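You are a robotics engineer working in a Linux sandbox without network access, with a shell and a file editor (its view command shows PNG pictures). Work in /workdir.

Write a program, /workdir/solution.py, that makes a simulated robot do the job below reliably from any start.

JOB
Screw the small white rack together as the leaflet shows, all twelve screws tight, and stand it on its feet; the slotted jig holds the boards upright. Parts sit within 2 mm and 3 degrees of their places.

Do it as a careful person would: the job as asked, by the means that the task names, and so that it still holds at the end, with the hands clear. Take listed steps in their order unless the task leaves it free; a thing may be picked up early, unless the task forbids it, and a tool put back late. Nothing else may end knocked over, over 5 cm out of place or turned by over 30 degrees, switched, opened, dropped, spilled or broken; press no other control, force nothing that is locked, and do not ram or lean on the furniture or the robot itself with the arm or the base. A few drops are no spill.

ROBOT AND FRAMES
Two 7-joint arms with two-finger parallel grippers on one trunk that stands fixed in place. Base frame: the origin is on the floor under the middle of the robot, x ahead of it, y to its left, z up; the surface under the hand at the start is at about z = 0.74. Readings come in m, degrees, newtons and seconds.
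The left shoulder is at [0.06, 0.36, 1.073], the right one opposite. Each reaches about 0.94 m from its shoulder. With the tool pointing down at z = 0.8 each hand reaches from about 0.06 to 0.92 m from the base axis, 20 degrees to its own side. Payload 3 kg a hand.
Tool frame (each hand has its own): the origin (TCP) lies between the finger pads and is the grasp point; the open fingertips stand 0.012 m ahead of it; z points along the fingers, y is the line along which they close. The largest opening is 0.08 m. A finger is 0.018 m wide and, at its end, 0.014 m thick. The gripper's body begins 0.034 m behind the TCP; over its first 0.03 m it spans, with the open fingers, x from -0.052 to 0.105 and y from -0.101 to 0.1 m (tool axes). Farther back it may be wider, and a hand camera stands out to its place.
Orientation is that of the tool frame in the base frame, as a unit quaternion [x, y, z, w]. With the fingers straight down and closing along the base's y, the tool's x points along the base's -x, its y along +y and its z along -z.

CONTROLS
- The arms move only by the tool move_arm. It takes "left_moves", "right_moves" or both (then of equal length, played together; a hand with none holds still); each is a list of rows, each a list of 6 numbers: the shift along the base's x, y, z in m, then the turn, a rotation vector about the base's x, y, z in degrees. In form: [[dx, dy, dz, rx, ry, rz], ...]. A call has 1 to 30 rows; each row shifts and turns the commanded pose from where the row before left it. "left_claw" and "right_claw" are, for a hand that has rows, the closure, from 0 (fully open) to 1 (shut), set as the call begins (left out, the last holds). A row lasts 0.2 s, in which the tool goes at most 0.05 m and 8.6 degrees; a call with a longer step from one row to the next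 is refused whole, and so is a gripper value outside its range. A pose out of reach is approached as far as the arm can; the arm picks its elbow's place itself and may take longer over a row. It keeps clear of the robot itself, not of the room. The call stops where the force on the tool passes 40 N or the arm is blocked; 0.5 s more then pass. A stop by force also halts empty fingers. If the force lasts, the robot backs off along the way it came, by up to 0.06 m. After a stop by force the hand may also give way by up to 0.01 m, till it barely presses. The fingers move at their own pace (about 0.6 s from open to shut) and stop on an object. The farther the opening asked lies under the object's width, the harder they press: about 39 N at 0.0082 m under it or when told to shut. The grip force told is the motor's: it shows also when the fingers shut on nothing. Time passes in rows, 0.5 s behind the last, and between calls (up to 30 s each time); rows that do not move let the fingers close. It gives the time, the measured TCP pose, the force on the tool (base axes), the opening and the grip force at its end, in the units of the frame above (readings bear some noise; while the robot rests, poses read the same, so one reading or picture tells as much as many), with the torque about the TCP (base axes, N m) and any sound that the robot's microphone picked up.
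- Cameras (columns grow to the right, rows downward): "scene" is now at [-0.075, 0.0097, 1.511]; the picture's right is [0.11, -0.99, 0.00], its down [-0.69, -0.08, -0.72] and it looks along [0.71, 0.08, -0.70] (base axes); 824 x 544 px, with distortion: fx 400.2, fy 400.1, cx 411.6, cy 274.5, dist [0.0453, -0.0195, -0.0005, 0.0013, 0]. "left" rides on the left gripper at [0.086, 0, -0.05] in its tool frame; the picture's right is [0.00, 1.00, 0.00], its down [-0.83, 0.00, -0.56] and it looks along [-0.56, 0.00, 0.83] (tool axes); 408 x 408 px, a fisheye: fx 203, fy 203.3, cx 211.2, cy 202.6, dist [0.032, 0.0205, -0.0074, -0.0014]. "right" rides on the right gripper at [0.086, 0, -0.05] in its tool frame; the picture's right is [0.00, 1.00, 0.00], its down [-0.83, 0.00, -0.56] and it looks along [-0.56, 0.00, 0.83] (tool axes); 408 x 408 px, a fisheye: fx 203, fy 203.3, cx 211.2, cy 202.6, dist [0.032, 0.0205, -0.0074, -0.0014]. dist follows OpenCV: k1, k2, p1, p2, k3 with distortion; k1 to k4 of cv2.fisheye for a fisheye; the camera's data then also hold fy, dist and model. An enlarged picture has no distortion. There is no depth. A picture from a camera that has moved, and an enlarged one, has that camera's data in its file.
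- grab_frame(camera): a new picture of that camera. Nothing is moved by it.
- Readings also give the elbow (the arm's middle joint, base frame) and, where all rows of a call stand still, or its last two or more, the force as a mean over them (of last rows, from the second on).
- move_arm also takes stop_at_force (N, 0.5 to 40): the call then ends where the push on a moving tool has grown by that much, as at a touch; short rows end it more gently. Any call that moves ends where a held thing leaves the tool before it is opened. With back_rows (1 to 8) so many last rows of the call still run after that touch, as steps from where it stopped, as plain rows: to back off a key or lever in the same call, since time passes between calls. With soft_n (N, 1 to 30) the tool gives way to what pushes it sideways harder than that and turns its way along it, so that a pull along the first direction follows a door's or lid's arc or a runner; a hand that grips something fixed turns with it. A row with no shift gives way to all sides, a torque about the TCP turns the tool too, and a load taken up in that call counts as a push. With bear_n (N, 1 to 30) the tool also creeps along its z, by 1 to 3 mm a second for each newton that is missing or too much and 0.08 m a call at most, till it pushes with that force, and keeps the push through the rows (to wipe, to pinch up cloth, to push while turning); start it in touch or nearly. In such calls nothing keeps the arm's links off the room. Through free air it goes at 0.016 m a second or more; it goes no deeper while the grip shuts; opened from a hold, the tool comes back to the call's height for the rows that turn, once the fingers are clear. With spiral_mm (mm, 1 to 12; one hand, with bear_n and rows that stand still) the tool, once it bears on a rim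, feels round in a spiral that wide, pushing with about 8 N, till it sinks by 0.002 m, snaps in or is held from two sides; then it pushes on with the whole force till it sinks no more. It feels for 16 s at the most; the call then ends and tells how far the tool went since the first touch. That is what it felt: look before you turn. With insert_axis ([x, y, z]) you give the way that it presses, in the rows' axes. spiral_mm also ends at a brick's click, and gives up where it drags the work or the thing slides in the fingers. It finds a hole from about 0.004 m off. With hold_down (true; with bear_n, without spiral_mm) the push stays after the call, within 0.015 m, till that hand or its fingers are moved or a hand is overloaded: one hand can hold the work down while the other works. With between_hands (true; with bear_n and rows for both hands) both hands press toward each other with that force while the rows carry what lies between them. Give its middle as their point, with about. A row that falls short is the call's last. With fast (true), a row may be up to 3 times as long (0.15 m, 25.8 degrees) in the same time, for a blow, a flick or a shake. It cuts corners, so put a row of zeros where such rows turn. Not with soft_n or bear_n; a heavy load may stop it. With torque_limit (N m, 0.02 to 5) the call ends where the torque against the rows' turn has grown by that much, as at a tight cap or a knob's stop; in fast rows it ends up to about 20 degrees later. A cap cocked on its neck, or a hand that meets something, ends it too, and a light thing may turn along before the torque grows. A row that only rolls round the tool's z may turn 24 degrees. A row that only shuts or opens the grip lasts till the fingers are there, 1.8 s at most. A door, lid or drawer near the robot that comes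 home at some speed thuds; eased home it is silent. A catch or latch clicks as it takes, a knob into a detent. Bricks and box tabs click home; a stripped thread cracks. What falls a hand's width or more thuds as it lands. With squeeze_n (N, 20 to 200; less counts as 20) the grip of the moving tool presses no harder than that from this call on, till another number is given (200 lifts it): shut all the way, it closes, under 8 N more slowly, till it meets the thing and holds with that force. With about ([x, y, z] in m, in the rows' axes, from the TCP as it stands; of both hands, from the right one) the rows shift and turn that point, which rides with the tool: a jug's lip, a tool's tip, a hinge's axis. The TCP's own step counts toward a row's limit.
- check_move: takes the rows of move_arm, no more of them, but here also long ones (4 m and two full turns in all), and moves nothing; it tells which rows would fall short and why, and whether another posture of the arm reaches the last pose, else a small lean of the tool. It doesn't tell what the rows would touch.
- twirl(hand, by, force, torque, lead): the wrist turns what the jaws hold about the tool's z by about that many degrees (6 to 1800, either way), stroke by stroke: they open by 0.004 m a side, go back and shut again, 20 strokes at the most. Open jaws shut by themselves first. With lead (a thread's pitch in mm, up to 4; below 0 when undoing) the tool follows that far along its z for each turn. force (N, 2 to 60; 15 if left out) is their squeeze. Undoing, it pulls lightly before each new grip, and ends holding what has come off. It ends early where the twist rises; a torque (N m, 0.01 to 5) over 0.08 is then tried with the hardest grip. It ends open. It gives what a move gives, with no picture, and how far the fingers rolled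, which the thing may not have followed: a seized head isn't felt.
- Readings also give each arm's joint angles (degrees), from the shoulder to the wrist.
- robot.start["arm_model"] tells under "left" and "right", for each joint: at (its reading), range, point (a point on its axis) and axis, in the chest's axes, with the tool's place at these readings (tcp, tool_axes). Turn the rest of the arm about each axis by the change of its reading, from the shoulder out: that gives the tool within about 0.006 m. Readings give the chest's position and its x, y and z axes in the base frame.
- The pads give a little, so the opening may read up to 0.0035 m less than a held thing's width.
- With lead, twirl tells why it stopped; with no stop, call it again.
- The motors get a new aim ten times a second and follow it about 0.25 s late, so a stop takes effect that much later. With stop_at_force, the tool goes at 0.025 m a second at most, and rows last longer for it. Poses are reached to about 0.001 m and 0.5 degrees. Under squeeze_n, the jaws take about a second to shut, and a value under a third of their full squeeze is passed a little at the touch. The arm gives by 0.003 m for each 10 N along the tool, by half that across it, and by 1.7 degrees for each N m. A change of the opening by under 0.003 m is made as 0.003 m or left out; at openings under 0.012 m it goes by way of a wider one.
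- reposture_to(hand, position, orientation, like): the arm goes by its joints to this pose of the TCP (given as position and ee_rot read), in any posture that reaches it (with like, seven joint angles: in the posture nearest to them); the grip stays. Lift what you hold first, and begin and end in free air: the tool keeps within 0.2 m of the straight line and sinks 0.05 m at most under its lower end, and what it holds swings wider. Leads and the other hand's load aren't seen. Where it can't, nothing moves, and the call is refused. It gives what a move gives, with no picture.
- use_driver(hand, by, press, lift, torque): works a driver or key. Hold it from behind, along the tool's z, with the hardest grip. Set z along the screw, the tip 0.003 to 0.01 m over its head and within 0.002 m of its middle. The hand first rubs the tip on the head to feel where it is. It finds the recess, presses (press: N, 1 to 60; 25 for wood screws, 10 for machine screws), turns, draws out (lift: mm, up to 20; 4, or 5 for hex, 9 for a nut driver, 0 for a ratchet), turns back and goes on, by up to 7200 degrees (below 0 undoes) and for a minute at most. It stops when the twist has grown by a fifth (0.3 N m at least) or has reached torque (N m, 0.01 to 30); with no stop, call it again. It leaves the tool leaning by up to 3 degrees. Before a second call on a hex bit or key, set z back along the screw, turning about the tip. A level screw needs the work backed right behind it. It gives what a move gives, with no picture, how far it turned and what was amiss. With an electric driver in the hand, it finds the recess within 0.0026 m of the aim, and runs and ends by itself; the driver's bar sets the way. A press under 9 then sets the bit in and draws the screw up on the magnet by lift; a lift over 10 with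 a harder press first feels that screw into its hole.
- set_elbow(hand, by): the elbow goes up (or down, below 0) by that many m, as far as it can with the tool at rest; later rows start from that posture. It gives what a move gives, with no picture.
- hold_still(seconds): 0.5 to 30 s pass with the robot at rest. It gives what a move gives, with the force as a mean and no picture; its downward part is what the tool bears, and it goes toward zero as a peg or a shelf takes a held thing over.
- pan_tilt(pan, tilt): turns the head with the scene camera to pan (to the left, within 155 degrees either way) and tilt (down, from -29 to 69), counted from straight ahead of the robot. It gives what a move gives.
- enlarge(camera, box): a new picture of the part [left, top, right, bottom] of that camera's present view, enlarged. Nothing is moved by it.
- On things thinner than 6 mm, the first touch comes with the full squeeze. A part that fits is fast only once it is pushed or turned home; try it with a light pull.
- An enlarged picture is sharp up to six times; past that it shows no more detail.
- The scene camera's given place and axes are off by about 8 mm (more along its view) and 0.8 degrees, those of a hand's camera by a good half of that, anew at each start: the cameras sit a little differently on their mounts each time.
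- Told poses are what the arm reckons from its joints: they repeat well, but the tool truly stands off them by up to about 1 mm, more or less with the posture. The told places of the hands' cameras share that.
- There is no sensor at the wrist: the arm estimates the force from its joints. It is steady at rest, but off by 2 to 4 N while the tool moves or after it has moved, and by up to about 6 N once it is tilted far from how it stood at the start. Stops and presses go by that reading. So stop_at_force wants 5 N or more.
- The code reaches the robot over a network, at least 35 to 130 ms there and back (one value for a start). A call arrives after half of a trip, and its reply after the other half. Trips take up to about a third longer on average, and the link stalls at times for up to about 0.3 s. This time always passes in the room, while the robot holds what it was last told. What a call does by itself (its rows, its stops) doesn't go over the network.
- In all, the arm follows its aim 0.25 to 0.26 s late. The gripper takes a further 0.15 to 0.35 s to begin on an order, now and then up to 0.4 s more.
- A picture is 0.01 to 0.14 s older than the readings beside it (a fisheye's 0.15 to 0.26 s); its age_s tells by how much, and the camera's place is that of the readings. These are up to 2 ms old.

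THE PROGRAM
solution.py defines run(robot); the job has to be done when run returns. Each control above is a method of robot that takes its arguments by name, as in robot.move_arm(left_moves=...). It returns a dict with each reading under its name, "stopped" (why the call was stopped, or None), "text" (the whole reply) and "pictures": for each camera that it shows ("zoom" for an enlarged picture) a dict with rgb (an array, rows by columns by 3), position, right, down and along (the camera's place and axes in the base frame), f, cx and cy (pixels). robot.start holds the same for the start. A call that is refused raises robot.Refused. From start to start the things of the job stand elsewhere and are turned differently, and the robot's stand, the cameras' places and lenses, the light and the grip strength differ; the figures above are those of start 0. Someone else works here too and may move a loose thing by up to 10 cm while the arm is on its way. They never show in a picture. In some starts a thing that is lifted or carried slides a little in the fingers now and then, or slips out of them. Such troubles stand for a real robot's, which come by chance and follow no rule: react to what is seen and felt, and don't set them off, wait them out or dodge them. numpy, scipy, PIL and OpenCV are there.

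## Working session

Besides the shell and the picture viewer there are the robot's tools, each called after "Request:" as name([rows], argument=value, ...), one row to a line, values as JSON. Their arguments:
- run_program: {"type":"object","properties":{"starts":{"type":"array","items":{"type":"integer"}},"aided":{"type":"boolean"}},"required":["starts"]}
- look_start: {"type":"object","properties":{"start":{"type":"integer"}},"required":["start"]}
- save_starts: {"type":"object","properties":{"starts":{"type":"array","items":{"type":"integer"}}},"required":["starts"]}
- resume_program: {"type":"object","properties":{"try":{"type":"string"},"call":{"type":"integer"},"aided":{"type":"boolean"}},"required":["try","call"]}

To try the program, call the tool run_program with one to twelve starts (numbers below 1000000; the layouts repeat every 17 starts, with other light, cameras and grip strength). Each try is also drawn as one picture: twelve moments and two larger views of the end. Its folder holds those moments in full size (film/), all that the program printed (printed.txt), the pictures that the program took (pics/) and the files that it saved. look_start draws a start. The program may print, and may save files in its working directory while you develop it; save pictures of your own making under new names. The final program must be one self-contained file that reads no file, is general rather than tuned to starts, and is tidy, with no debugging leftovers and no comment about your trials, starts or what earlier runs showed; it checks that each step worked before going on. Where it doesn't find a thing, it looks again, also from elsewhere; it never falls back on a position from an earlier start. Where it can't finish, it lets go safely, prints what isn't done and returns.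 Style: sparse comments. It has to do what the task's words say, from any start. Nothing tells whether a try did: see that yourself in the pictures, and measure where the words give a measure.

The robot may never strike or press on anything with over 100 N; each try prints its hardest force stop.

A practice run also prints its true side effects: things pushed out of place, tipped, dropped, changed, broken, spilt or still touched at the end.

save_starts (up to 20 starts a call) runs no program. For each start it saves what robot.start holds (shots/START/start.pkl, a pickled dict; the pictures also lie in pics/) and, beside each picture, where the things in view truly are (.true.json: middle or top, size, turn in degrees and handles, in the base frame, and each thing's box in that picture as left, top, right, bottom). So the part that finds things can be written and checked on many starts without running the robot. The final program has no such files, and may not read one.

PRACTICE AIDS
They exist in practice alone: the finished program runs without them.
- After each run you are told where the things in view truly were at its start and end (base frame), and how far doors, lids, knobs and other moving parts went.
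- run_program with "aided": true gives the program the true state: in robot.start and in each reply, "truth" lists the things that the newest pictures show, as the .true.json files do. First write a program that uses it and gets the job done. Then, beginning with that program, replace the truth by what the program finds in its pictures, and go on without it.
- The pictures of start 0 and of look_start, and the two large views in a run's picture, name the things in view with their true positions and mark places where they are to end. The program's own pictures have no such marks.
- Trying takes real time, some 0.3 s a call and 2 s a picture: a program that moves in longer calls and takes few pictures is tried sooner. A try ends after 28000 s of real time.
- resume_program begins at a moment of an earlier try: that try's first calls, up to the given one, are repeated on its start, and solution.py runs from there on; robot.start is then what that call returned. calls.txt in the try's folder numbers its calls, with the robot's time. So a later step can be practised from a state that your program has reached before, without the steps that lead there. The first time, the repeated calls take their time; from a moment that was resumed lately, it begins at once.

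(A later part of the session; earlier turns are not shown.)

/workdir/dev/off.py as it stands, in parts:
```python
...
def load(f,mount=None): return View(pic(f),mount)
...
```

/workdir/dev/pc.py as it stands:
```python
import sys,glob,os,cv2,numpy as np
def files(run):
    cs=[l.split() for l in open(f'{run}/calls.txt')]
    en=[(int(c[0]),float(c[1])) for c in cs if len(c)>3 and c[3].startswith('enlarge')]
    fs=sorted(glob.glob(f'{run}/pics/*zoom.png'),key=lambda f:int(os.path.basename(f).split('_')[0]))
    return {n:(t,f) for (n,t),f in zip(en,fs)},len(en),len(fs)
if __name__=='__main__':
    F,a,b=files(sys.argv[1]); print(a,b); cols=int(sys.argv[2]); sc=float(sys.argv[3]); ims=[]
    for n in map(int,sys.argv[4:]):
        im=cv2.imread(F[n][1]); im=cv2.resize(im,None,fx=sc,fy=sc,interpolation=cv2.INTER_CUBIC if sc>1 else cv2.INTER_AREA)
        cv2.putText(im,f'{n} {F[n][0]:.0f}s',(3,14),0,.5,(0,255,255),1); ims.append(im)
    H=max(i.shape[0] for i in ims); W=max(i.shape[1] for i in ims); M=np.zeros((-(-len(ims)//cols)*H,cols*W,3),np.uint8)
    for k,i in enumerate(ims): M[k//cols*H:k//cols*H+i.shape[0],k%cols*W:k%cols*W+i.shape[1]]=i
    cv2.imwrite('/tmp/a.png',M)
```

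View /workdir/runs/071_start177/film.png

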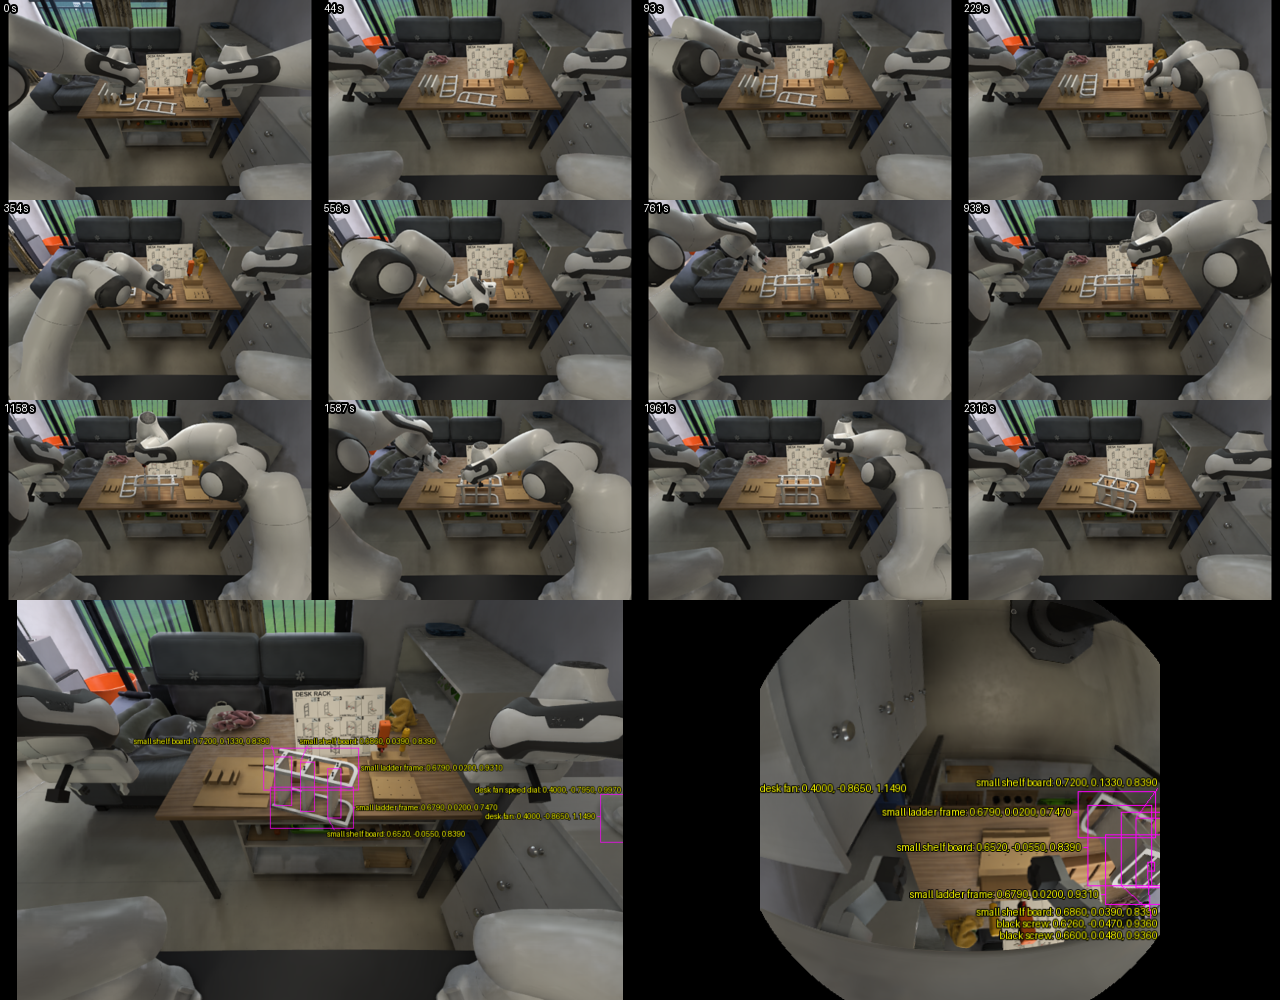

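View /workdir/runs/071_start185/film.png

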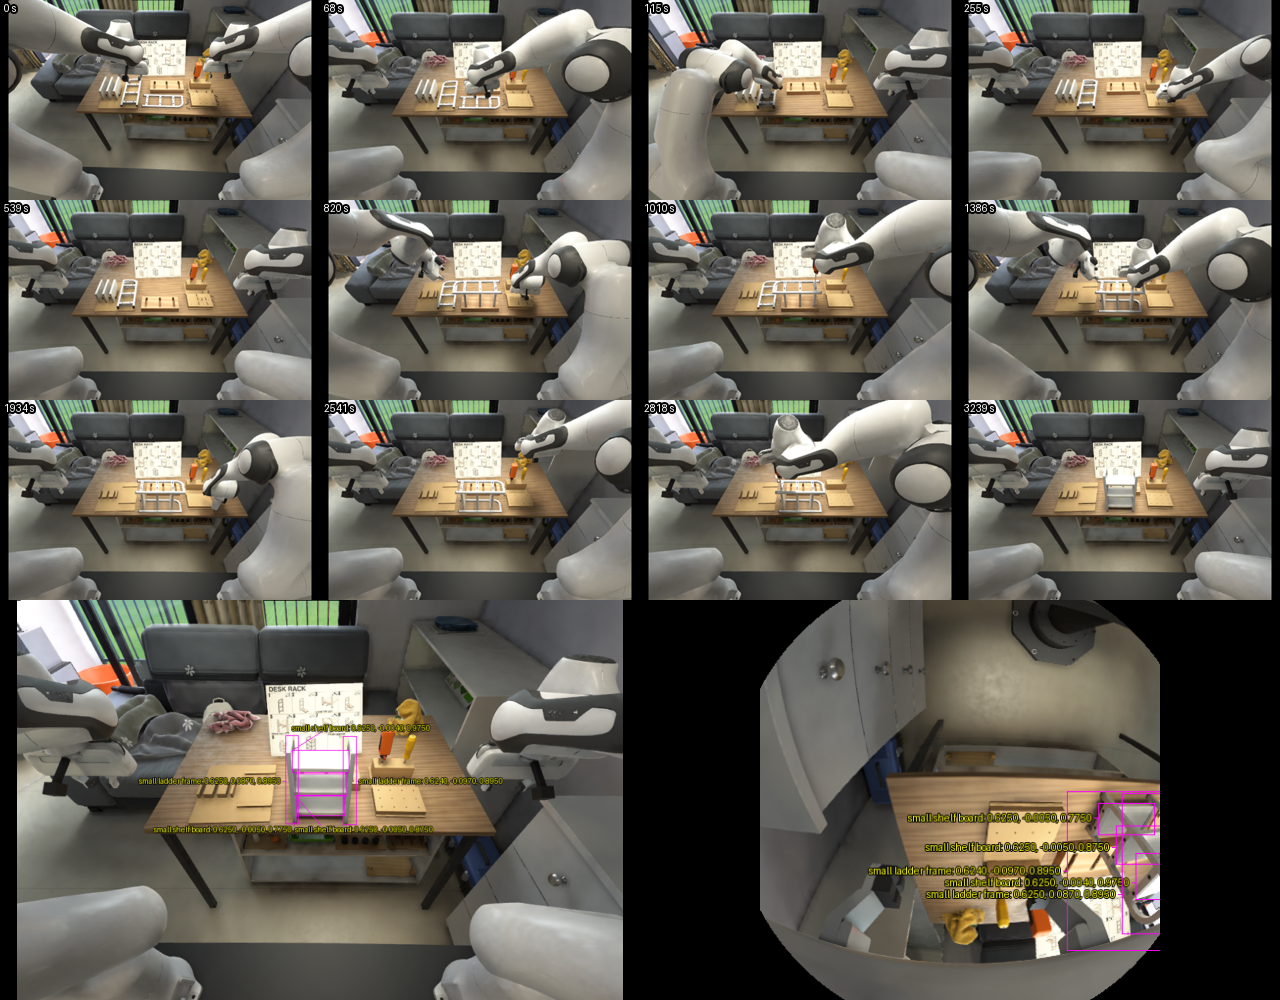

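```bash
cd /workdir; awk '$2>=1078 && $2<=1128 || $2>=2112 && $2<=2190' runs/071_start177/calls.txt | cut -c1-150 | awk '{printf "%s | ", $0} END {print ""}'; python3 - <<'E'
import sys,json,numpy as np
sys.path.insert(0,'dev')
from pc import files
F,a,b=files('runs/071_start177'); print(a,b)
for n,(t,f) in F.items():
    if 1040<t<1260 or 2080<t:
        d=json.load(open(f.replace('.png','.json'))); print(n,t,np.round(d['position'],3),np.round(d['along'],2))
E
```

```text
816 1079.2 s move_arm | 817 1079.3 s enlarge | 818 1081.3 s move_arm | 819 1083.9 s move_arm | 820 1084.0 s enlarge | 821 1085.2 s move_arm | 822 1086.6 s move_arm | 823 1086.7 s enlarge | 824 1088.1 s move_arm | 825 1088.2 s enlarge | 826 1089.6 s move_arm | 827 1089.7 s enlarge | 828 1090.9 s move_arm | 829 1091.0 s enlarge | 830 1093.5 s move_arm | 831 1098.5 s move_arm | 832 1100.7 s move_arm | 833 1102.1 s move_arm | 834 1102.9 s move_arm | 835 1104.7 s move_arm | 836 1104.8 s enlarge | 837 1106.8 s move_arm | 838 1109.8 s move_arm | 839 1109.9 s enlarge | 840 1111.1 s move_arm | 841 1112.5 s move_arm | 842 1112.6 s enlarge | 843 1114.1 s move_arm | 844 1114.2 s enlarge | 845 1116.0 s move_arm | 846 1116.1 s enlarge | 847 1118.5 s move_arm | 848 1119.3 s move_arm | 849 1121.5 s move_arm | 850 1122.9 s move_arm | 851 1123.9 s move_arm | 852 1125.3 s move_arm | 853 1125.4 s enlarge | 854 1127.6 s move_arm | 1563 2112.8 s move_arm | 1564 2117.8 s move_arm | 1565 2120.0 s move_arm | 1566 2122.2 s move_arm | 1567 2124.4 s move_arm | 1568 2126.6 s move_arm | 1569 2128.8 s move_arm | 1570 2131.0 s move_arm | 1571 2133.2 s move_arm | 1572 2135.4 s move_arm | 1573 2136.8 s move_arm | 1574 2137.7 s move_arm | 1575 2139.3 s move_arm | 1576 2139.4 s enlarge | 1577 2141.4 s move_arm | 1578 2144.4 s move_arm |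 1579 2144.5 s enlarge | 1580 2145.7 s move_arm | 1581 2147.1 s move_arm | 1582 2147.2 s enlarge | 1583 2148.6 s move_arm | 1584 2148.7 s enlarge | 1585 2150.6 s move_arm | 1586 2150.7 s enlarge | 1587 2151.9 s move_arm | 1588 2151.9 s enlarge | 1589 2154.4 s move_arm | 1590 2155.2 s move_arm | 1591 2157.4 s move_arm | 1592 2158.8 s move_arm | 1593 2159.7 s move_arm | 1594 2161.3 s move_arm | 1595 2161.4 s enlarge | 1596 2163.4 s move_arm | 1597 2166.2 s move_arm | 1598 2166.3 s enlarge | 1599 2167.5 s move_arm | 1600 2168.9 s move_arm | 1601 2169.0 s enlarge | 1602 2170.4 s move_arm | 1603 2170.5 s enlarge | 1604 2172.4 s move_arm | 1605 2172.5 s enlarge | 1606 2173.7 s move_arm | 1607 2173.8 s enlarge | 1608 2175.0 s move_arm | 1609 2177.4 s move_arm | 1610 2178.2 s move_arm | 1611 2180.4 s move_arm | 1612 2181.8 s move_arm | 1613 2182.6 s move_arm | 1614 2184.2 s move_arm | 1615 2184.3 s enlarge | 1616 2186.6 s move_arm | 1617 2189.3 s move_arm | 1618 2189.3 s enlarge | 
599 599
791 1047.6 [ 0.658 -0.019  1.148] [ 0.92  0.2  -0.33]
793 1049.1 [ 0.673 -0.087  1.148] [ 0.92  0.2  -0.33]
795 1050.7 [ 0.615 -0.025  1.147] [ 0.92  0.21 -0.33]
798 1055.3 [ 0.632 -0.021  1.117] [ 0.92  0.21 -0.33]
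801 1058.0 [ 0.62  -0.092  1.146] [ 0.92  0.23 -0.32]
803 1059.6 [ 0.603 -0.025  1.146] [ 0.92  0.24 -0.32]
805 1061.1 [ 0.604 -0.024  1.132] [ 0.92  0.24 -0.32]
813 1075.6 [ 0.603 -0.025  1.144] [ 0.92  0.23 -0.31]
815 1077.1 [ 0.621 -0.092  1.145] [ 0.92  0.23 -0.31]
817 1079.3 [0.615 0.063 1.144] [ 0.89  0.32 -0.31]
820 1084.0 [0.631 0.068 1.114] [ 0.89  0.32 -0.31]
823 1086.7 [0.681 0.004 1.145] [ 0.9   0.3  -0.31]
825 1088.2 [0.658 0.07  1.144] [ 0.9   0.3  -0.31]
827 1089.7 [0.658 0.07  1.131] [ 0.9   0.3  -0.31]
829 1091.0 [0.658 0.072 1.131] [ 0.9   0.3  -0.31]
836 1104.8 [0.615 0.062 1.145] [ 0.89  0.32 -0.31]
839 1109.9 [0.631 0.068 1.114] [ 0.89  0.32 -0.31]
842 1112.6 [0.68  0.004 1.144] [ 0.9   0.31 -0.3 ]
844 1114.2 [0.658 0.07  1.144] [ 0.9   0.31 -0.3 ]
846 1116.1 [0.659 0.07  1.116] [ 0.9   0.31 -0.3 ]
853 1125.4 [0.615 0.064 1.143] [ 0.9   0.32 -0.3 ]
856 1130.2 [0.632 0.07  1.112] [ 0.9   0.31 -0.3 ]
859 1133.0 [0.68  0.003 1.143] [ 0.9   0.31 -0.3 ]
861 1134.5 [0.658 0.07  1.142] [ 0.9   0.31 -0.3 ]
863 1136.5 [0.66  0.069 1.116] [ 0.9   0.31 -0.3 ]
865 1137.8 [0.658 0.07  1.115] [ 0.91  0.3  -0.3 ]
872 1146.9 [0.616 0.063 1.142] [ 0.9   0.32 -0.3 ]
875 1151.8 [0.632 0.069 1.112] [ 0.9   0.32 -0.29]
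878 1154.5 [0.681 0.003 1.142] [ 0.9   0.31 -0.3 ]
880 1156.0 [0.659 0.07  1.143] [ 0.9   0.31 -0.3 ]
882 1158.0 [0.661 0.071 1.114] [ 0.9   0.31 -0.3 ]
884 1159.3 [0.659 0.071 1.115] [ 0.91  0.31 -0.29]
890 1168.2 [0.657 0.069 1.11 ] [ 0.91  0.31 -0.28]
892 1169.5 [0.657 0.068 1.113] [ 0.91  0.31 -0.28]
899 1178.6 [0.616 0.062 1.142] [ 0.9   0.32 -0.29]
902 1183.6 [0.632 0.068 1.111] [ 0.9   0.32 -0.29]
905 1186.3 [0.681 0.005 1.14 ] [ 0.91  0.3  -0.29]
907 1187.9 [0.659 0.071 1.141] [ 0.91  0.3  -0.29]
909 1189.8 [0.659 0.071 1.113] [ 0.91  0.3  -0.29]
916 1199.0 [0.616 0.063 1.141] [ 0.9   0.32 -0.29]
919 1204.0 [0.633 0.069 1.11 ] [ 0.9   0.32 -0.28]
922 1206.7 [0.682 0.005 1.14 ] [ 0.91  0.31 -0.27]
924 1208.2 [0.659 0.071 1.139] [ 0.91  0.31 -0.27]
926 1210.2 [0.658 0.07  1.112] [ 0.91  0.31 -0.27]
928 1211.5 [0.659 0.071 1.113] [ 0.91  0.31 -0.28]
935 1220.6 [0.617 0.063 1.139] [ 0.9   0.32 -0.28]
938 1225.4 [0.634 0.069 1.11 ] [ 0.9   0.32 -0.28]
941 1228.1 [0.682 0.004 1.139] [ 0.91  0.31 -0.27]
943 1229.6 [0.659 0.071 1.138] [ 0.91  0.31 -0.26]
945 1231.5 [0.659 0.07  1.111] [ 0.91  0.31 -0.26]
953 1242.7 [0.659 0.072 1.138] [ 0.92  0.3  -0.27]
955 1244.9 [0.682 0.005 1.138] [ 0.92  0.3  -0.27]
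957 1246.5 [0.616 0.063 1.138] [ 0.91  0.32 -0.27]
960 1251.2 [0.634 0.069 1.108] [ 0.91  0.32 -0.27]
963 1254.0 [ 0.63  -0.     1.138] [ 0.9   0.34 -0.27]
965 1255.5 [0.605 0.066 1.138] [ 0.9   0.34 -0.27]
967 1257.0 [0.606 0.065 1.124] [ 0.9   0.34 -0.27]
969 1258.3 [0.606 0.064 1.123] [ 0.9   0.34 -0.26]
1539 2080.7 [0.594 0.085 1.143] [ 0.87  0.35 -0.35]
1548 2096.7 [0.594 0.086 1.158] [ 0.87  0.35 -0.36]
1550 2098.2 [0.62  0.02  1.158] [ 0.87  0.35 -0.36]
1552 2099.7 [0.606 0.082 1.158] [ 0.87  0.33 -0.36]
1555 2104.6 [0.624 0.087 1.128] [ 0.87  0.33 -0.36]
1558 2107.3 [0.672 0.024 1.157] [ 0.89  0.31 -0.34]
1560 2108.9 [0.649 0.09  1.156] [ 0.89  0.31 -0.34]
1562 2110.4 [0.65  0.088 1.143] [ 0.89  0.31 -0.34]
1576 2139.4 [0.608 0.081 1.157] [ 0.88  0.33 -0.34]
1579 2144.5 [0.622 0.086 1.122] [ 0.88  0.33 -0.34]
1582 2147.2 [0.673 0.023 1.153] [ 0.89  0.31 -0.34]
1584 2148.7 [0.649 0.089 1.152] [ 0.89  0.31 -0.34]
1586 2150.7 [0.649 0.089 1.126] [ 0.89  0.31 -0.34]
1588 2151.9 [0.65  0.09  1.126] [ 0.89  0.31 -0.34]
1595 2161.4 [0.608 0.082 1.153] [ 0.88  0.33 -0.33]
1598 2166.3 [0.623 0.088 1.121] [ 0.88  0.33 -0.34]
1601 2169.0 [0.673 0.023 1.152] [ 0.89  0.32 -0.33]
1603 2170.5 [0.65  0.089 1.151] [ 0.89  0.32 -0.33]
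1605 2172.5 [0.649 0.089 1.124] [ 0.89  0.32 -0.33]
1607 2173.8 [0.65  0.089 1.124] [ 0.89  0.32 -0.33]
1615 2184.3 [0.607 0.082 1.151] [ 0.88  0.33 -0.33]
1618 2189.3 [0.623 0.088 1.12 ] [ 0.88  0.33 -0.33]
1621 2192.1 [0.673 0.023 1.151] [ 0.89  0.32 -0.32]
1623 2193.6 [0.649 0.089 1.15 ] [ 0.89  0.32 -0.32]
1625 2195.6 [0.652 0.089 1.123] [ 0.89  0.32 -0.32]
1632 2205.2 [0.608 0.082 1.15 ] [ 0.89  0.33 -0.32]
1635 2210.2 [0.625 0.088 1.12 ] [ 0.89  0.33 -0.32]
1638 2213.0 [0.674 0.022 1.15 ] [ 0.89  0.32 -0.31]
1640 2214.5 [0.651 0.089 1.149] [ 0.89  0.32 -0.31]
1642 2216.4 [0.65  0.089 1.122] [ 0.89  0.32 -0.31]
1644 2217.8 [0.651 0.09  1.122] [ 0.9   0.31 -0.31]
1653 2230.5 [0.608 0.082 1.149] [ 0.89  0.33 -0.31]
1656 2235.6 [0.624 0.089 1.118] [ 0.89  0.33 -0.31]
1659 2238.3 [0.674 0.024 1.149] [ 0.9   0.32 -0.31]
1661 2239.8 [0.651 0.09  1.148] [ 0.9   0.32 -0.31]
1663 2241.8 [0.65  0.091 1.121] [ 0.9   0.32 -0.31]
1665 2243.1 [0.652 0.091 1.12 ] [ 0.9   0.32 -0.31]
1673 2253.6 [0.608 0.083 1.148] [ 0.89  0.34 -0.3 ]
1676 2258.7 [0.624 0.09  1.117] [ 0.89  0.34 -0.3 ]
1679 2261.8 [0.674 0.023 1.148] [ 0.9   0.32 -0.3 ]
1681 2263.4 [0.65  0.089 1.147] [ 0.9   0.32 -0.3 ]
1683 2265.3 [0.652 0.09  1.12 ] [ 0.9   0.32 -0.3 ]
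1685 2266.6 [0.65 0.09 1.12] [ 0.9   0.32 -0.3 ]
1693 2277.2 [0.609 0.082 1.147] [ 0.89  0.34 -0.3 ]
1696 2281.9 [0.626 0.09  1.117] [ 0.89  0.34 -0.3 ]
1699 2284.6 [0.675 0.024 1.146] [ 0.9   0.32 -0.29]
1701 2286.2 [0.652 0.09  1.146] [ 0.9   0.32 -0.29]
1703 2288.1 [0.651 0.09  1.118] [ 0.9   0.32 -0.29]
1705 2289.4 [0.651 0.092 1.119] [ 0.9   0.32 -0.29]
1712 2300.8 [ 0.734 -0.315  1.106] [ 0.93  0.02 -0.36]
1714 2303.0 [ 0.826 -0.265  0.998] [ 0.96 -0.03 -0.29]
1716 2304.3 [ 0.827 -0.266  0.99 ] [ 0.96 -0.03 -0.29]
```

```bash
cd /workdir; cat src/b_arm.py; cat src/h_tool.py
```

```text
# ---------------------------------------------------------------- the arms

JOINT_RANGE = np.array([[-164, 164], [-99, 99], [-164, 164], [38, 174], [-164, 164], [-33, 179], [-209, 119.0]])
UPPER_ARM, FOREARM, WRIST = np.array([[0.0825, 0, 0.316], [-0.0825, 0, 0.384], [-0.088, 0, 0.207]])
FINGERTIP = 0.012
SHUT, OPEN = 0.0015, 0.08
CAMERA = Pose((0.0863, 0, -0.0506), spin(-Y * 34.24) @ spin(Z * 90))
HAND = Boxes([(-0.022, 0.022), (-0.104, 0.104), (-0.07, -0.0355)],
             [(-0.029, 0.029), (-0.104, 0.104), (-0.15, -0.07)],
             [(-0.053, -0.02), (-0.018, 0.018), (-0.084, -0.044)],
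             [(0.02, 0.085), (-0.009, 0.009), (-0.1, -0.068)],
             [(-0.046, 0.046), (-0.046, 0.046), (-0.3, -0.11)]
             ) + Boxes([(-0.0135, 0.0135), (-0.0135, 0.0135), (-0.026, -0.004)]).at(CAMERA)
FINGER = Boxes([(-0.009, 0.009), (0, 0.0148), (-0.006, FINGERTIP)],
               [(-0.01, 0.01), (0, 0.02), (-0.016, -0.006)],
               [(-0.0105, 0.0105), (0, 0.026), (-0.034, -0.016)])


def fingers(width):
    middles = FINGER.c + Y * width / 2
    return Boxes.of(middles, FINGER.R, FINGER.h) + Boxes.of(middles * [1, -1, 1], FINGER.R, FINGER.h)


def reach_down(R):
    """How far the fingers reach below the TCP in this attitude."""
    return -fingers(0).at(Pose(R=R)).corners()[:, 2].min()


def turn_z(angle):
    c, s, zero = np.cos(angle), np.sin(angle), np.zeros_like(angle)
    return np.stack([c, -s, zero, s, c, zero, zero, zero, zero + 1], -1).reshape(np.shape(angle) + (3, 3))


def turn_y(angle):
    c, s, zero = np.cos(angle), np.sin(angle), np.zeros_like(angle)
    return np.stack([c, zero, s, zero, zero + 1, zero, -s, zero, c], -1).reshape(np.shape(angle) + (3, 3))


class Linkage:
    """Kinematics of one arm; sign is +1 for the right one."""

    def __init__(self, sign):
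        self.sign = sign
        self.shoulder = np.array([0.06, -0.36 * sign, 1.073])

    def frames(self, joints):
        q, s = np.radians(joints), self.sign
        upper = turn_z(s * q[0]) @ turn_y(q[1]) @ turn_z(s * q[2])
        fore = upper @ turn_y(q[3])
        last = fore @ turn_z(s * q[4]) @ turn_y(q[5])
        elbow = self.shoulder + upper @ UPPER_ARM
        wrist = elbow + fore @ FOREARM
        return (Pose(wrist, fore), Pose(wrist, fore @ turn_z(s * q[4])), Pose(wrist, last),
                Pose(wrist + last @ WRIST, last @ turn_z(s * q[6])))

    def boxes(self, joints):
        fore, tube, last, _ = self.frames(joints)
        side = sorted(self.sign * np.array([-0.06, 0.125]))
        return (Boxes([(-0.06, 0.15), (-0.08, 0.08), (-0.45, -0.22)]).at(fore)
                + Boxes([(-0.058, 0.058), side, (-0.24, 0.04)], [(-0.04, 0.04), side, (0.04, 0.055)]).at(tube)
                + Boxes([(-0.09, 0.05), (-0.05, 0.05), (-0.05, 0.055)]).at(last))

    def postures(self, pose, margin=4):
        """All joint sets that reach the pose, one for each step of the last joint."""
        s, q7 = self.sign, np.radians(np.arange(-208, 119, 1.0))
        last = pose.R @ turn_z(-s * q7)
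        back = np.einsum('nij,ni->nj', last, self.shoulder - pose.p + last @ WRIST)
        a, b = np.linalg.norm(UPPER_ARM), np.linalg.norm(FOREARM)
        cosine = ((back * back).sum(1) - a * a - b * b) / (2 * a * b)
        q4 = np.arccos(np.clip(cosine, -1, 1)) + np.arcsin(UPPER_ARM[0] / a) - np.arcsin(FOREARM[0] / b)
        seen = -FOREARM - turn_y(-q4) @ UPPER_ARM
        share = seen[:, 2] / np.hypot(back[:, 0], back[:, 2])
        good = (abs(cosine) < 1) & (abs(share) < 1)
        q7, last, back, q4, seen, share = (v[good] for v in (q7, last, back, q4, seen, share))
        found = []
        for branch in (1, -1):
            q6 = np.arctan2(-back[:, 0], back[:, 2]) + branch * np.arccos(share)
            u = np.einsum('nij,nj->ni', turn_y(q6), back)
            q5 = np.arctan2(seen[:, 1], seen[:, 0]) - np.arctan2(u[:, 1], u[:, 0])
            upper = last @ turn_y(-q6) @ turn_z(-q5) @ turn_y(-q4)
            for e in (1, -1):
                found.append(np.c_[s * np.arctan2(e * upper[:, 1, 2], e * upper[:, 0, 2]),
                                   e * np.arccos(np.clip(upper[:, 2, 2], -1, 1)),
                                   s * np.arctan2(e * upper[:, 2, 1], -e * upper[:, 2, 0]), q4, s * q5, q6, q7])
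        joints = np.degrees(np.vstack(found))
        joints[:, :6] = wrap(joints[:, :6])
        return joints[((joints > JOINT_RANGE[:, 0] + margin) & (joints < JOINT_RANGE[:, 1] - margin)).all(1)]

    def easy(self, pose, margin=4):
        """The posture with the elbow up and the wrist unflipped, or None."""
        joints = self.postures(pose, margin)
        # With the upper arm upright, the first joint can stand in for the third.
        twist = np.radians(joints[:, 2])
        upright = (abs(joints[:, 1] * np.sin(twist)) < 0.6) & (abs(joints[:, 1]) < 5)
        joints[upright, :3] = np.c_[wrap(joints[:, 0] + joints[:, 2]), joints[:, 1] * np.cos(twist), 0 * twist][upright]
        joints = joints[(abs(joints[:, 4]) < 75) & (abs(joints[:, 2]) < 50) & (abs(joints[:, 0]) < 75)]
        return joints[(joints[:, 2] ** 2 + 0.1 * joints[:, 4] ** 2).argmin()] if len(joints) else None

    def roomy(self, pose):
        """Postures far from the joints' limits and from a straight wrist, the best first."""
        joints = self.postures(pose)
        slack = np.minimum(joints - JOINT_RANGE[:, 0], JOINT_RANGE[:, 1] - joints)
        cost = ((np.maximum(30 - slack, 0) ** 2).sum(1) + np.maximum(30 - joints[:, 5], 0) ** 2
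                + 0.1 * joints[:, 2] ** 2 + 0.05 * joints[:, 0] ** 2)
        return joints[cost.argsort()]

    def nearest(self, pose, start):
        joints = self.postures(pose, 1)
        return joints[((joints - start) ** 2).sum(1).argmin()] if len(joints) else None


class Arm:
    def __init__(self, bench, side):
        self.bench, self.side = bench, side
        self.links = Linkage(1 if side == 'right' else -1)
        self.mount = self.given = CAMERA
        self.held, self.grip, self.held_width, self.taken = None, Pose(), 0.0, Pose()
        self.offset = np.zeros(3)
        self.aim = self.told

    def reading(self, name):
        return self.bench.state[f'{self.side}_{name}']

    @property
    def told(self):
        return Pose(self.offset + self.reading('position'), Rotation.from_quat(self.reading('ee_rot')).as_matrix())

    @property
    def joints(self):
        return np.array(self.reading('joint angles'))

    @property
    def flipped(self):
        return abs(self.joints[4]) > 85 or abs(self.joints[2]) > 60

    @property
    def width(self):
        return self.reading('grip_width')

    @property
    def force(self):
        return np.array(self.reading('ft_force'))

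    def hand(self, pose, width=None, load=True):
        load = self.held.shape.solid.at(self.grip) if self.held and load else Boxes()
        return (HAND + fingers(self.width if width is None else width) + load).at(pose)

    def carrying(self, pose):
        """The tool pose that puts the held thing at a pose."""
        return pose @ self.grip.inverse()

    def check_hold(self):
        """Keep the held thing's pose up to date; one that has slipped out is taken to have dropped straight down."""
        thing = self.held
        if thing:
            thing.pose = self.told @ self.grip
            if self.width < 0.55 * self.held_width:
                self.held, thing.pose = None, Pose(thing.pose.p, self.taken.R).at_height(self.taken.p[2])
                raise Lost(f'the {thing.shape.name} slipped from the {self.side} hand')

    def hold(self, thing, tool):
        self.held, self.grip, self.held_width, self.taken = thing, tool.inverse() @ thing.pose, self.width, thing.pose

    def take(self, thing, width):
        """Shut the fingers on a thing that is so wide."""
        opening = self.width
        for rest in (1, 5):
            self.move(width=0, rest=rest, squeeze_n=200)
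            if -0.004 < self.width - width < 0.002:
                return self.hold(thing, self.told)
        missed = Trouble(f'the fingers missed the {thing.shape.name} (opening {self.width * 1000:.1f} mm)')
        self.move(width=opening, rest=5)
        self.back_off(-self.aim.R[:, 2] * 0.05, step=0.012)
        raise missed

    def release(self, width):
        self.check_hold()
        self.held = None
        self.move(width=width)

    def body(self):
        return self.hand(self.told) + self.links.boxes(self.joints)

    def move(self, *poses, width=None, step=0.045, turn=8.0, rest=0, about=(0, 0, 0), feel=False, **options):
        """Go through the poses. With `feel`, a stop is told instead of raised."""
        path = [self.aim]
        for pose in poses:
            path += path[-1].toward(pose, step, turn, about)
        rows = [[*map(float, b.p - a.p), *map(float, spin_of(b.R @ a.R.T))] for a, b in zip(path, path[1:])]
        rows += [[0.0] * 6] * max(rest, 0 if rows else 1)
        if width is not None:
            options[f'{self.side}_claw'] = float(np.clip(1 - width / OPEN, 0, 1))
        for first in range(0, len(rows), 30):
            stopped = self.bench.call('move_arm', **{f'{self.side}_moves': rows[first:first + 30]}, **options)['stopped']
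            self.aim = self.told if stopped or 'bear_n' in options else path[min(first + 30, len(path) - 1)]
            self.check_hold()
            if stopped:
                if feel:
                    return stopped
                raise Bump(stopped)
        distance, angle = self.aim.apart(self.told)
        if not feel and (distance > 0.012 or angle > 5):
            self.aim = self.told
            raise Bump(f'the {self.side} arm fell short by {distance * 1000:.0f} mm, {angle:.0f} degrees')
        return None

    def settle(self, goal, about=(0, 0, 0), tries=2):
        """Close in on a pose by the steady camera data; the arm goes in steps of 1 mm and half a degree."""
        for attempt in range(tries):
            now = self.exact()
            twist = whole_steps(spin_of(goal.R @ now.R.T), 0.5)
            shift = whole_steps(goal(about) - now.turned(spin(twist))(about), 0.001)
            blocked = attempt and self.aim.apart(now)[0] > 0.005
            if blocked or not twist.any() and not shift.any():
                return
            self.move(self.aim.turned(spin(twist)) + shift, step=0.01, rest=2)

    def back_off(self, shift, **options):
        """Leave a contact, where the commanded pose has run ahead of the tool."""
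        self.move(self.aim + shift, feel=True, **options)
        self.aim = self.told

    def raise_elbow(self):
        """A wrist that straightens flips over unless the elbow is up."""
        easy = self.links.easy(self.aim)
        if easy is not None and abs(self.joints - easy)[[2, 4]].min() > 10:
            self.bench.call('set_elbow', hand=self.side, by=0.3)
            self.bench.note('elbow', self.joints, easy, (self.told.p - self.aim.p) * 1e3)
            self.check_hold()

    def reposture(self, pose, joints):
        reply = self.bench.call('reposture_to', hand=self.side, position=(pose.p - self.offset).tolist(),
                                orientation=Rotation.from_matrix(pose.R).as_quat().tolist(), like=joints.tolist())
        self.aim = self.told
        self.check_hold()
        if reply['stopped']:
            raise Bump(reply['stopped'])

    def look(self, points, pad=8):
        """An enlarged picture of the hand camera that takes in the points."""
        lens = self.bench.lens[self.side]
        local = (self.told @ self.mount).local(np.reshape(points, (-1, 3)))
        radius = np.hypot(local[:, 0], local[:, 1]) + 1e-9
        angle = np.minimum(np.arctan2(radius, local[:, 2]), 1.2)
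        angle *= 1 + sum(k * angle ** (2 * n + 2) for n, k in enumerate(lens['dist']))
        pixels = np.array([lens['cx'], lens['cy']]) + lens['f'] * local[:, :2] * (angle / radius)[:, None]
        view = View(self.bench.enlarge(self.side, pixels, pad), self.mount, self.given)
        self.offset = view.offset = view.tool.p - self.reading('position')
        return view

    def place_camera(self, views):
        """Tell the camera's given place on the hand from the readings' own offset, by views in many attitudes."""
        rows = np.vstack([np.c_[view.tool.R, X, Y] for view in views] + [0.25 * np.eye(5)[3:]])
        fit = np.linalg.lstsq(rows, np.concatenate([view.offset for view in views] + [(0, 0)]), rcond=None)[0]
        self.bench.note('camera', fit * 1e3)
        if np.linalg.norm(shift := fit[:3]) > 0.0007:
            for view in views:
                view.tool -= view.tool.R @ shift
            self.given, self.mount, self.offset = self.given + shift, self.mount + shift, np.r_[fit[3:], 0]
            self.aim = self.told

    def exact(self):
        """The tool's pose by the camera's data, which are steadier than the readings."""
        return self.look(self.told(Z * FINGERTIP)).tool


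# ---------------------------------------------------------------- the electric driver

DRIVER_GRIP = Pose((0, 0, 0.198), attitude(0, 35))
PAST_DRIVER = (0, 35, -20, 0.38, 0)


def driver_turn(view, seat, pitch=0.0005):
    """How far the driver is turned from its seat, by the cross on its top and its red way bar; 0 if they don't show."""
    plan = view.plan(grid(seat @ Pose(Z * 0.22), 0.022, pitch))[..., 0]
    spots = np.dstack(np.mgrid[-18:19, -18:19][::-1]) * pitch

    def match(turn):
        near, far = np.sort(abs(spots @ spin(Z * turn)[:2, :2])).transpose(2, 0, 1)
        cross = np.float32(np.clip((0.0012 - near) / pitch, 0, 1) * (far < 0.006))
        return cv2.matchTemplate(-plan, cross, cv2.TM_CCOEFF_NORMED).max()

    def redness(turn):
        bar = seat.turned(spin(Z * turn)) @ Pose((-0.029, 0, 0.106))
        red, green, blue = view.sample(view.project(grid(bar, 0.005, 0.001))).T
        return np.percentile(red - green - 2 * abs(green - blue), 80)

    square = max(range(-44, 46, 2), key=match)
    if match(square) < 0.65:
        return 0
    return next((turn for turn in square + np.array([0, 90, -90]) if redness(turn) > 0.3), square)


class Toolkeeper(Joiner):
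    """Takes the electric driver, aims it and puts it back."""

    def check_holder(self):
        """Measure the holder; gives the driver's seat in it."""
        self.sight(self.right, self.holder, PAST_DRIVER, FLAT)
        self.hand_driver.pose = self.holder.pose
        return self.holder.pose @ Pose(DRIVER_HOLE)

    def grip_driver(self):
        arm, goal = self.right, self.driver.pose @ DRIVER_GRIP
        self.travel(arm, goal - goal.R[:, 2] * 0.06, width=0.066)
        arm.move(goal, step=0.01, stop_at_force=10)
        arm.settle(goal, tries=1)
        arm.take(self.driver, 0.042)
        self.proven_grip = arm.grip

    def leave_driver(self):
        self.right.release(0.066)
        self.right.back_off(-self.right.aim.R[:, 2] * 0.06, step=0.015)

    def square_driver(self):
        """Turn the driver back where it has spun in its stand; its handle is square, so any two faces serve."""
        arm, driver = self.right, self.driver
        for _ in range(4):
            driver.pose = seat = self.check_holder()
            turn = driver_turn(arm.look(driver.corners(0.02)), seat)
            self.note('driver turn', turn)
            if abs(turn) < 5:
                return
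            start = (abs(turn) + 30) % 90 - 30
            driver.pose, end = (seat.turned(spin(Z * np.sign(turn) * angle)) for angle in (start, max(start - abs(turn), -45)))
            self.grip_driver()
            arm.move(arm.carrying(end), turn=5, feel=True, stop_at_force=15)
            self.leave_driver()

    def take_driver(self):
        arm = self.right
        if arm.held is not self.driver:
            self.square_driver()
            self.grip_driver()
        if (rise := self.table + STAND + 0.013 - self.bit()[2]) > 0.002:
            arm.move(arm.aim + Z * rise, step=0.008, stop_at_force=20)

    def return_driver(self):
        arm = self.right
        self.take_driver()
        seat = arm.carrying(self.check_holder())
        self.travel(arm, seat + Z * (STAND + 0.004), margin=0.005, rest=2)
        arm.settle(seat + Z * (STAND - PLATE + 0.003), arm.grip.p)
        arm.move(seat - Z * 0.004, step=0.004, feel=True, stop_at_force=8)
        self.note('down', (arm.told.p - seat.p) * 1e3, arm.force)
        if arm.told.p[2] > seat.p[2] + 0.01:
            arm.move(rest=3, bear_n=7, spiral_mm=4, **DOWN)
            self.note('spiral', (arm.told.p - seat.p) * 1e3)
        if arm.told.p[2] > seat.p[2] + 0.01:
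            arm.back_off(Z * (seat.p[2] + STAND + 0.01 - arm.told.p[2]), step=0.008)
            raise Trouble('the driver does not go into its stand')
        self.leave_driver()

    def bit(self):
        return self.right.told(self.right.grip.p)

    def aim_bit(self, place):
        arm = self.right
        arm.settle(Pose.holding(arm.grip.p, place, arm.aim.R), arm.grip.p)

    def upright_over(self, place, height, clear):
        """The tool pose that holds the upright thing with its origin so high over a place, turned to be in reach."""
        arm, boxes = self.right, self.obstacles() + self.left.body()
        bearing = heading(place - arm.links.shoulder)
        for yaw in bearing + np.array([-15, -5, -25, 5, -35, 15]):
            pose = arm.carrying(Pose.flat(*(place + Z * height), yaw))
            if (self.room(arm, [pose + level(bearing) * 0.008], Boxes()) > 0
                    and arm.hand(pose - Z * clear, load=False).gap(boxes) > 0.004):
                return pose
        raise Trouble('the place is out of reach')
```

```bash
cd /workdir; cat src/f_bench.py; grep -n "work_place" src/g_stock.py
```

```text
# ---------------------------------------------------------------- the bench

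def viewpoint(target, yaw, tilt, ahead, distance):
    """The tool pose whose camera has the target `ahead` degrees before the tool's axis."""
    return Pose.holding(CAMERA.p + spin(-Y * ahead) @ Z * distance, target, attitude(yaw, tilt))


class Bench:
    """The robot, what is known of the things, and moves that keep clear of them."""

    def __init__(self, robot):
        self.robot, self.state = robot, robot.start
        self.lens = dict(robot.start['pictures'])
        self.left, self.right = Arm(self, 'left'), Arm(self, 'right')
        self.scene_fix = Pose()
        self.table, self.table_front = 0.74, 0.4
        self.things = []

    def call(self, name, **arguments):
        try:
            reply = getattr(self.robot, name)(**arguments)
        except self.robot.Refused as refusal:
            raise Barred(f'{name} was refused: {refusal}') from None
        if 'left_position' in reply:
            self.state = reply
        return reply

    def enlarge(self, camera, pixels, pad):
        size = np.array(self.lens[camera]['rgb'].shape[1::-1], float)
        low, high = np.clip(pixels.min(0) - pad, 0, size), np.clip(pixels.max(0) + pad, 0, size)
        half = size / 2 * np.clip(((high - low) / size).max(), 1 / 6, 1)
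        middle = np.clip((low + high) / 2, half, size - half)
        box = [int(round(v)) for v in (*(middle - half), *(middle + half))]
        return self.call('enlarge', camera=camera, box=box)['pictures']['zoom']

    def scene(self, points):
        lens = self.lens['scene']
        local = (np.reshape(points, (-1, 3)) - lens['position']) @ np.c_[lens['right'], lens['down'], lens['along']]
        view = View(self.enlarge('scene', np.array([lens['cx'], lens['cy']]) + lens['f'] * local[:, :2] / local[:, 2:], 8))
        view.pose = view.pose @ self.scene_fix
        return view

    def overview(self):
        return [self.scene([(x, y, self.table + 0.04) for x in (0.5, 1.0) for y in span])
                for span in ((-0.1, 0.68), (-0.6, 0.18))]

    def obstacles(self, without=()):
        boxes = Boxes([(self.table_front - 0.01, 1.5), (-0.9, 0.9), (self.table - 0.04, self.table)])
        for thing in self.things:
            if thing not in (*without, self.left.held, self.right.held):
                boxes += thing.solid
        return boxes

    def other(self, arm):
        return self.left if arm is self.right else self.right

    def room(self, arm, poses, boxes, width=None, start=None, spare=0.0, sway=0.0):
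        """The least gap along the poses, from the joints `start` or in easy postures; -1 where the arm can't follow.

        Each pose's gap counts less its `spare`, and that of the arm's links less `sway`."""
        least, last = 1.0, start
        for pose, less in zip(poses, np.broadcast_to(spare, len(poses))):
            joints = arm.links.easy(pose) if start is None else arm.links.nearest(pose, last)
            if joints is None or last is not None and abs(joints - last).max() > 45:
                return -1.0
            last = joints
            least = min(least, (arm.hand(pose, width) + arm.links.boxes(joints).grown(sway)).gap(boxes) - less)
            if least < -0.005:
                break
        return least

    def route(self, arm, start, goal, width=None, margin=0.01, without=()):
        """Poses that lead up, across and down to the goal, as low as is clear; or None."""
        boxes = self.obstacles(without) + self.other(arm).body()
        ends = [arm.links.easy(pose, 0) for pose in (start, goal)]
        if ends[1] is None:
            return None
        halfway = arm.links.frames((ends[0] + ends[1]) / 2)[-1] if ends[0] is not None else None
        for (roomy, sway), back, z in itertools.product(((0.022, 0.015), (0.022, 0), (margin, 0)), (0, 0.08, 0.16),
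                                                        [0, *np.arange(self.table + 0.04, 1.25, 0.025)]):
            up, down = (pose.at_height(max(z, pose.p[2])) for pose in (start, goal))
            if z and z < min(start.p[2], goal.p[2]):
                continue
            way = [up, down]
            if back or halfway is not None and abs(ends[0] - ends[1])[6] > 100:
                R = halfway.R if halfway is not None else goal.R
                way.insert(1, Pose((up.p + down.p) / 2 - X * back, R))
            across = [up] + [pose for a, b in zip(way, way[1:]) for pose in a.toward(b, 0.02, 8)]
            # The arm cuts corners and sways, so the way keeps farther off things than its ends have to.
            far = np.array([min(np.dot(pose.apart(end), [1, 0.001]) for end in (start, goal)) for pose in across])
            spare = np.clip(margin + 0.3 * far, margin, max(roomy, margin))
            if self.room(arm, across, boxes, width, spare=spare, sway=sway) >= 0:
                return [pose for pose, before in zip(way + [goal], [start] + way) if max(pose.apart(before)) > 1e-4]
        return None

    def swing(self, arm, goal, margin=0.02):
        """Go by the joints, from and to as low above the ends as is clear, for a change of posture."""
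        boxes = self.obstacles() + self.other(arm).body()
        for rise, drop in sorted(itertools.product(np.arange(0, 0.25, 0.04), repeat=2), key=sum):
            up, down = arm.aim + Z * rise, goal + Z * drop
            first, last = arm.links.nearest(up, arm.joints), arm.links.easy(down)
            if last is None:
                last = next(iter(arm.links.roomy(down)), None)
            if first is None or last is None:
                continue
            if all((arm.hand(arm.links.frames(joints)[-1]) + arm.links.boxes(joints)).gap(boxes) > margin
                   for joints in np.linspace(first, last, 25)):
                if rise:
                    arm.move(up)
                arm.reposture(down, last)
                return
        raise Barred(f'no clear way for the {arm.side} hand')

    def travel(self, arm, goal, width=None, margin=0.01, without=(), **options):
        if arm.links.nearest(arm.aim, arm.joints) is None:
            arm.back_off(unit(arm.links.shoulder - arm.aim.p) * 0.04, step=0.01, stop_at_force=8)
        arm.raise_elbow()
        way = None if arm.flipped else self.route(arm, arm.aim, goal, max(arm.width, width or 0), margin, without)
        if way is None:
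            self.swing(arm, goal)
        arm.move(*way or [goal], width=width, **options)
        if arm.told.apart(goal)[0] > 0.002:
            arm.aim = arm.told
            arm.move(goal, **options)

    def park(self, arm):
        place = Pose((0.42, 0.52 if arm is self.left else -0.44, 1.06), attitude())
        if arm.aim.apart(place)[0] > 0.01:
            self.travel(arm, place)

    def take_stance(self, arm, target, stance, width=None):
        """Bring the camera to a stance (yaw, tilt, ahead, distance, sideways) toward the target, if it can get there."""
        yaw, tilt, ahead, distance, sideways = stance
        bearing = heading(target - arm.links.shoulder) / 2
        for more in (0, 8, 16):
            pose = viewpoint(target, bearing + yaw, tilt + more, ahead, distance) + level(bearing + 90) * sideways
            if self.room(arm, [pose], self.obstacles() + self.other(arm).body(), OPEN) > 0.02:
                with contextlib.suppress(Barred):
                    self.travel(arm, pose, width, 0.02, rest=2)
                    return True
        return False

    def survey(self, arm, target, points, stances, width=None):
        views = [arm.look(points) for stance in stances if self.take_stance(arm, target, stance, width)]
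        if not views:
            raise Trouble(f'the {arm.side} camera cannot get a view')
        return views

    def touch(self, arm, place, yaw):
        """The height at which the shut fingers meet a firm surface near the place."""
        for tilt in (0, 10, 20):
            R = attitude(yaw, tilt)
            above = Pose(place + Z * (0.012 + reach_down(R)), R)
            if arm.links.easy(above - Z * 0.02) is not None:
                break
        self.travel(arm, above + Z * 0.015, width=0)
        arm.move(above, step=0.008, rest=1)
        if not arm.move(above - Z * 0.024, step=0.003, feel=True, stop_at_force=6):
            raise Trouble('nothing was felt where the frame was seen')
        height = arm.exact().p[2] - reach_down(R)
        arm.move(above + Z * 0.03)
        return height

    def calibrate(self, arm, frame):
        """Find the hand camera's true mount from the holes of a frame and a touch on it; gives the frame's pose."""
        shape = FRAMES[0]
        first = self.survey(arm, frame.p, frame.p + [(x, y, 0) for x in (-0.15, 0.15) for y in (-0.22, 0.22)],
                            [(0, 10, 15, 0.28, 0)])
        frame = locate(LADDER, first, frame.p, (0.11, 0.11), frame.yaw, 32)[0][0]
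        views = self.survey(arm, frame.p, frame(HOLES * [1.15, 1.5, 1]), [
            (0, 10, 20, 0.22, 0), (50, 10, 28, 0.26, 0), (0, 15, 20, 0.24, -0.07), (-50, 10, 28, 0.26, 0),
            (0, 15, 20, 0.24, 0.07), (0, -5, 45, 0.32, 0), (0, 25, -5, 0.32, 0), (0, 38, 5, 0.22, 0)])
        seen = [(view, marks) for view in views if (marks := hole_marks(view, shape, frame, 0.018))]
        if len(seen) < 5:
            raise Trouble('too few views of the frame to calibrate on')
        arm.place_camera(views)
        units = np.array([1e-3] * 3 + [0.1] * 3)

        def errors(change, height):
            for view, _ in seen:
                view.pose = view.tool @ arm.given.nudged(change[:6] * units)
            moved = frame.nudged(change[6:] * units)
            return np.r_[np.concatenate([misfit(view, marks, moved) for view, marks in seen]) * 1e3,
                         change[:6] * 0.01, change[9:11] * 0.05, [(moved.p[2] - height) * 1e3] * 8 if height else []]

        fit = least_squares(errors, np.zeros(12), loss='soft_l1', f_scale=0.2, args=(None,))
        if np.percentile(abs(fit.fun), 85) > 0.9:
            raise Trouble('the views of the frame disagree')
        middle = frame.nudged(fit.x[6:] * units).p
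        height = self.touch(arm, middle, 0)
        self.note('touch', (height - middle[2]) * 1e3)
        if abs(height - middle[2]) > 0.007:
            raise Trouble('the frame is not where it was')
        fit = least_squares(errors, fit.x, loss='soft_l1', f_scale=0.2, args=(height,))
        arm.mount = arm.given.nudged(fit.x[:6] * units)
        return frame.nudged(fit.x[6:] * units)

    def calibrate_scene(self, frame):
        """Correct the scene camera's pose by a frame whose true pose is known."""
        view = self.scene(frame(HOLES * 1.6))
        marks = hole_marks(view, FRAMES[0], locate(LADDER, [view], frame.p, (0.04, 0.04), frame.yaw, 8, 1)[0][0], 0.01)
        if marks is None or len(marks[0]) < 8:
            return
        told, units = view.pose, np.array([0.008] * 3 + [0.8] * 3)

        def errors(change):
            view.pose = told.nudged(change * units)
            return np.r_[misfit(view, marks, frame) / 3e-4, change]

        self.scene_fix = self.scene_fix.nudged(least_squares(errors, np.zeros(6), loss='soft_l1', f_scale=3).x * units)

    def persist(self, step, *arguments, tries=4):
        """Do a step, and after a trouble do it again from where things are."""
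        for attempt in range(1, tries + 1):
            try:
                return step(*arguments)
            except Trouble as trouble:
                if attempt == tries:
                    raise Failure(trouble) from None
                self.note(f'{trouble}; trying again')

    def note(self, *words):
        print(f'{self.state["t"]:6.1f}', *words, flush=True)
87:        self.work_place = Pose((self.table_front + 0.085, middle + 0.02, top + JIG_HEIGHT))
```

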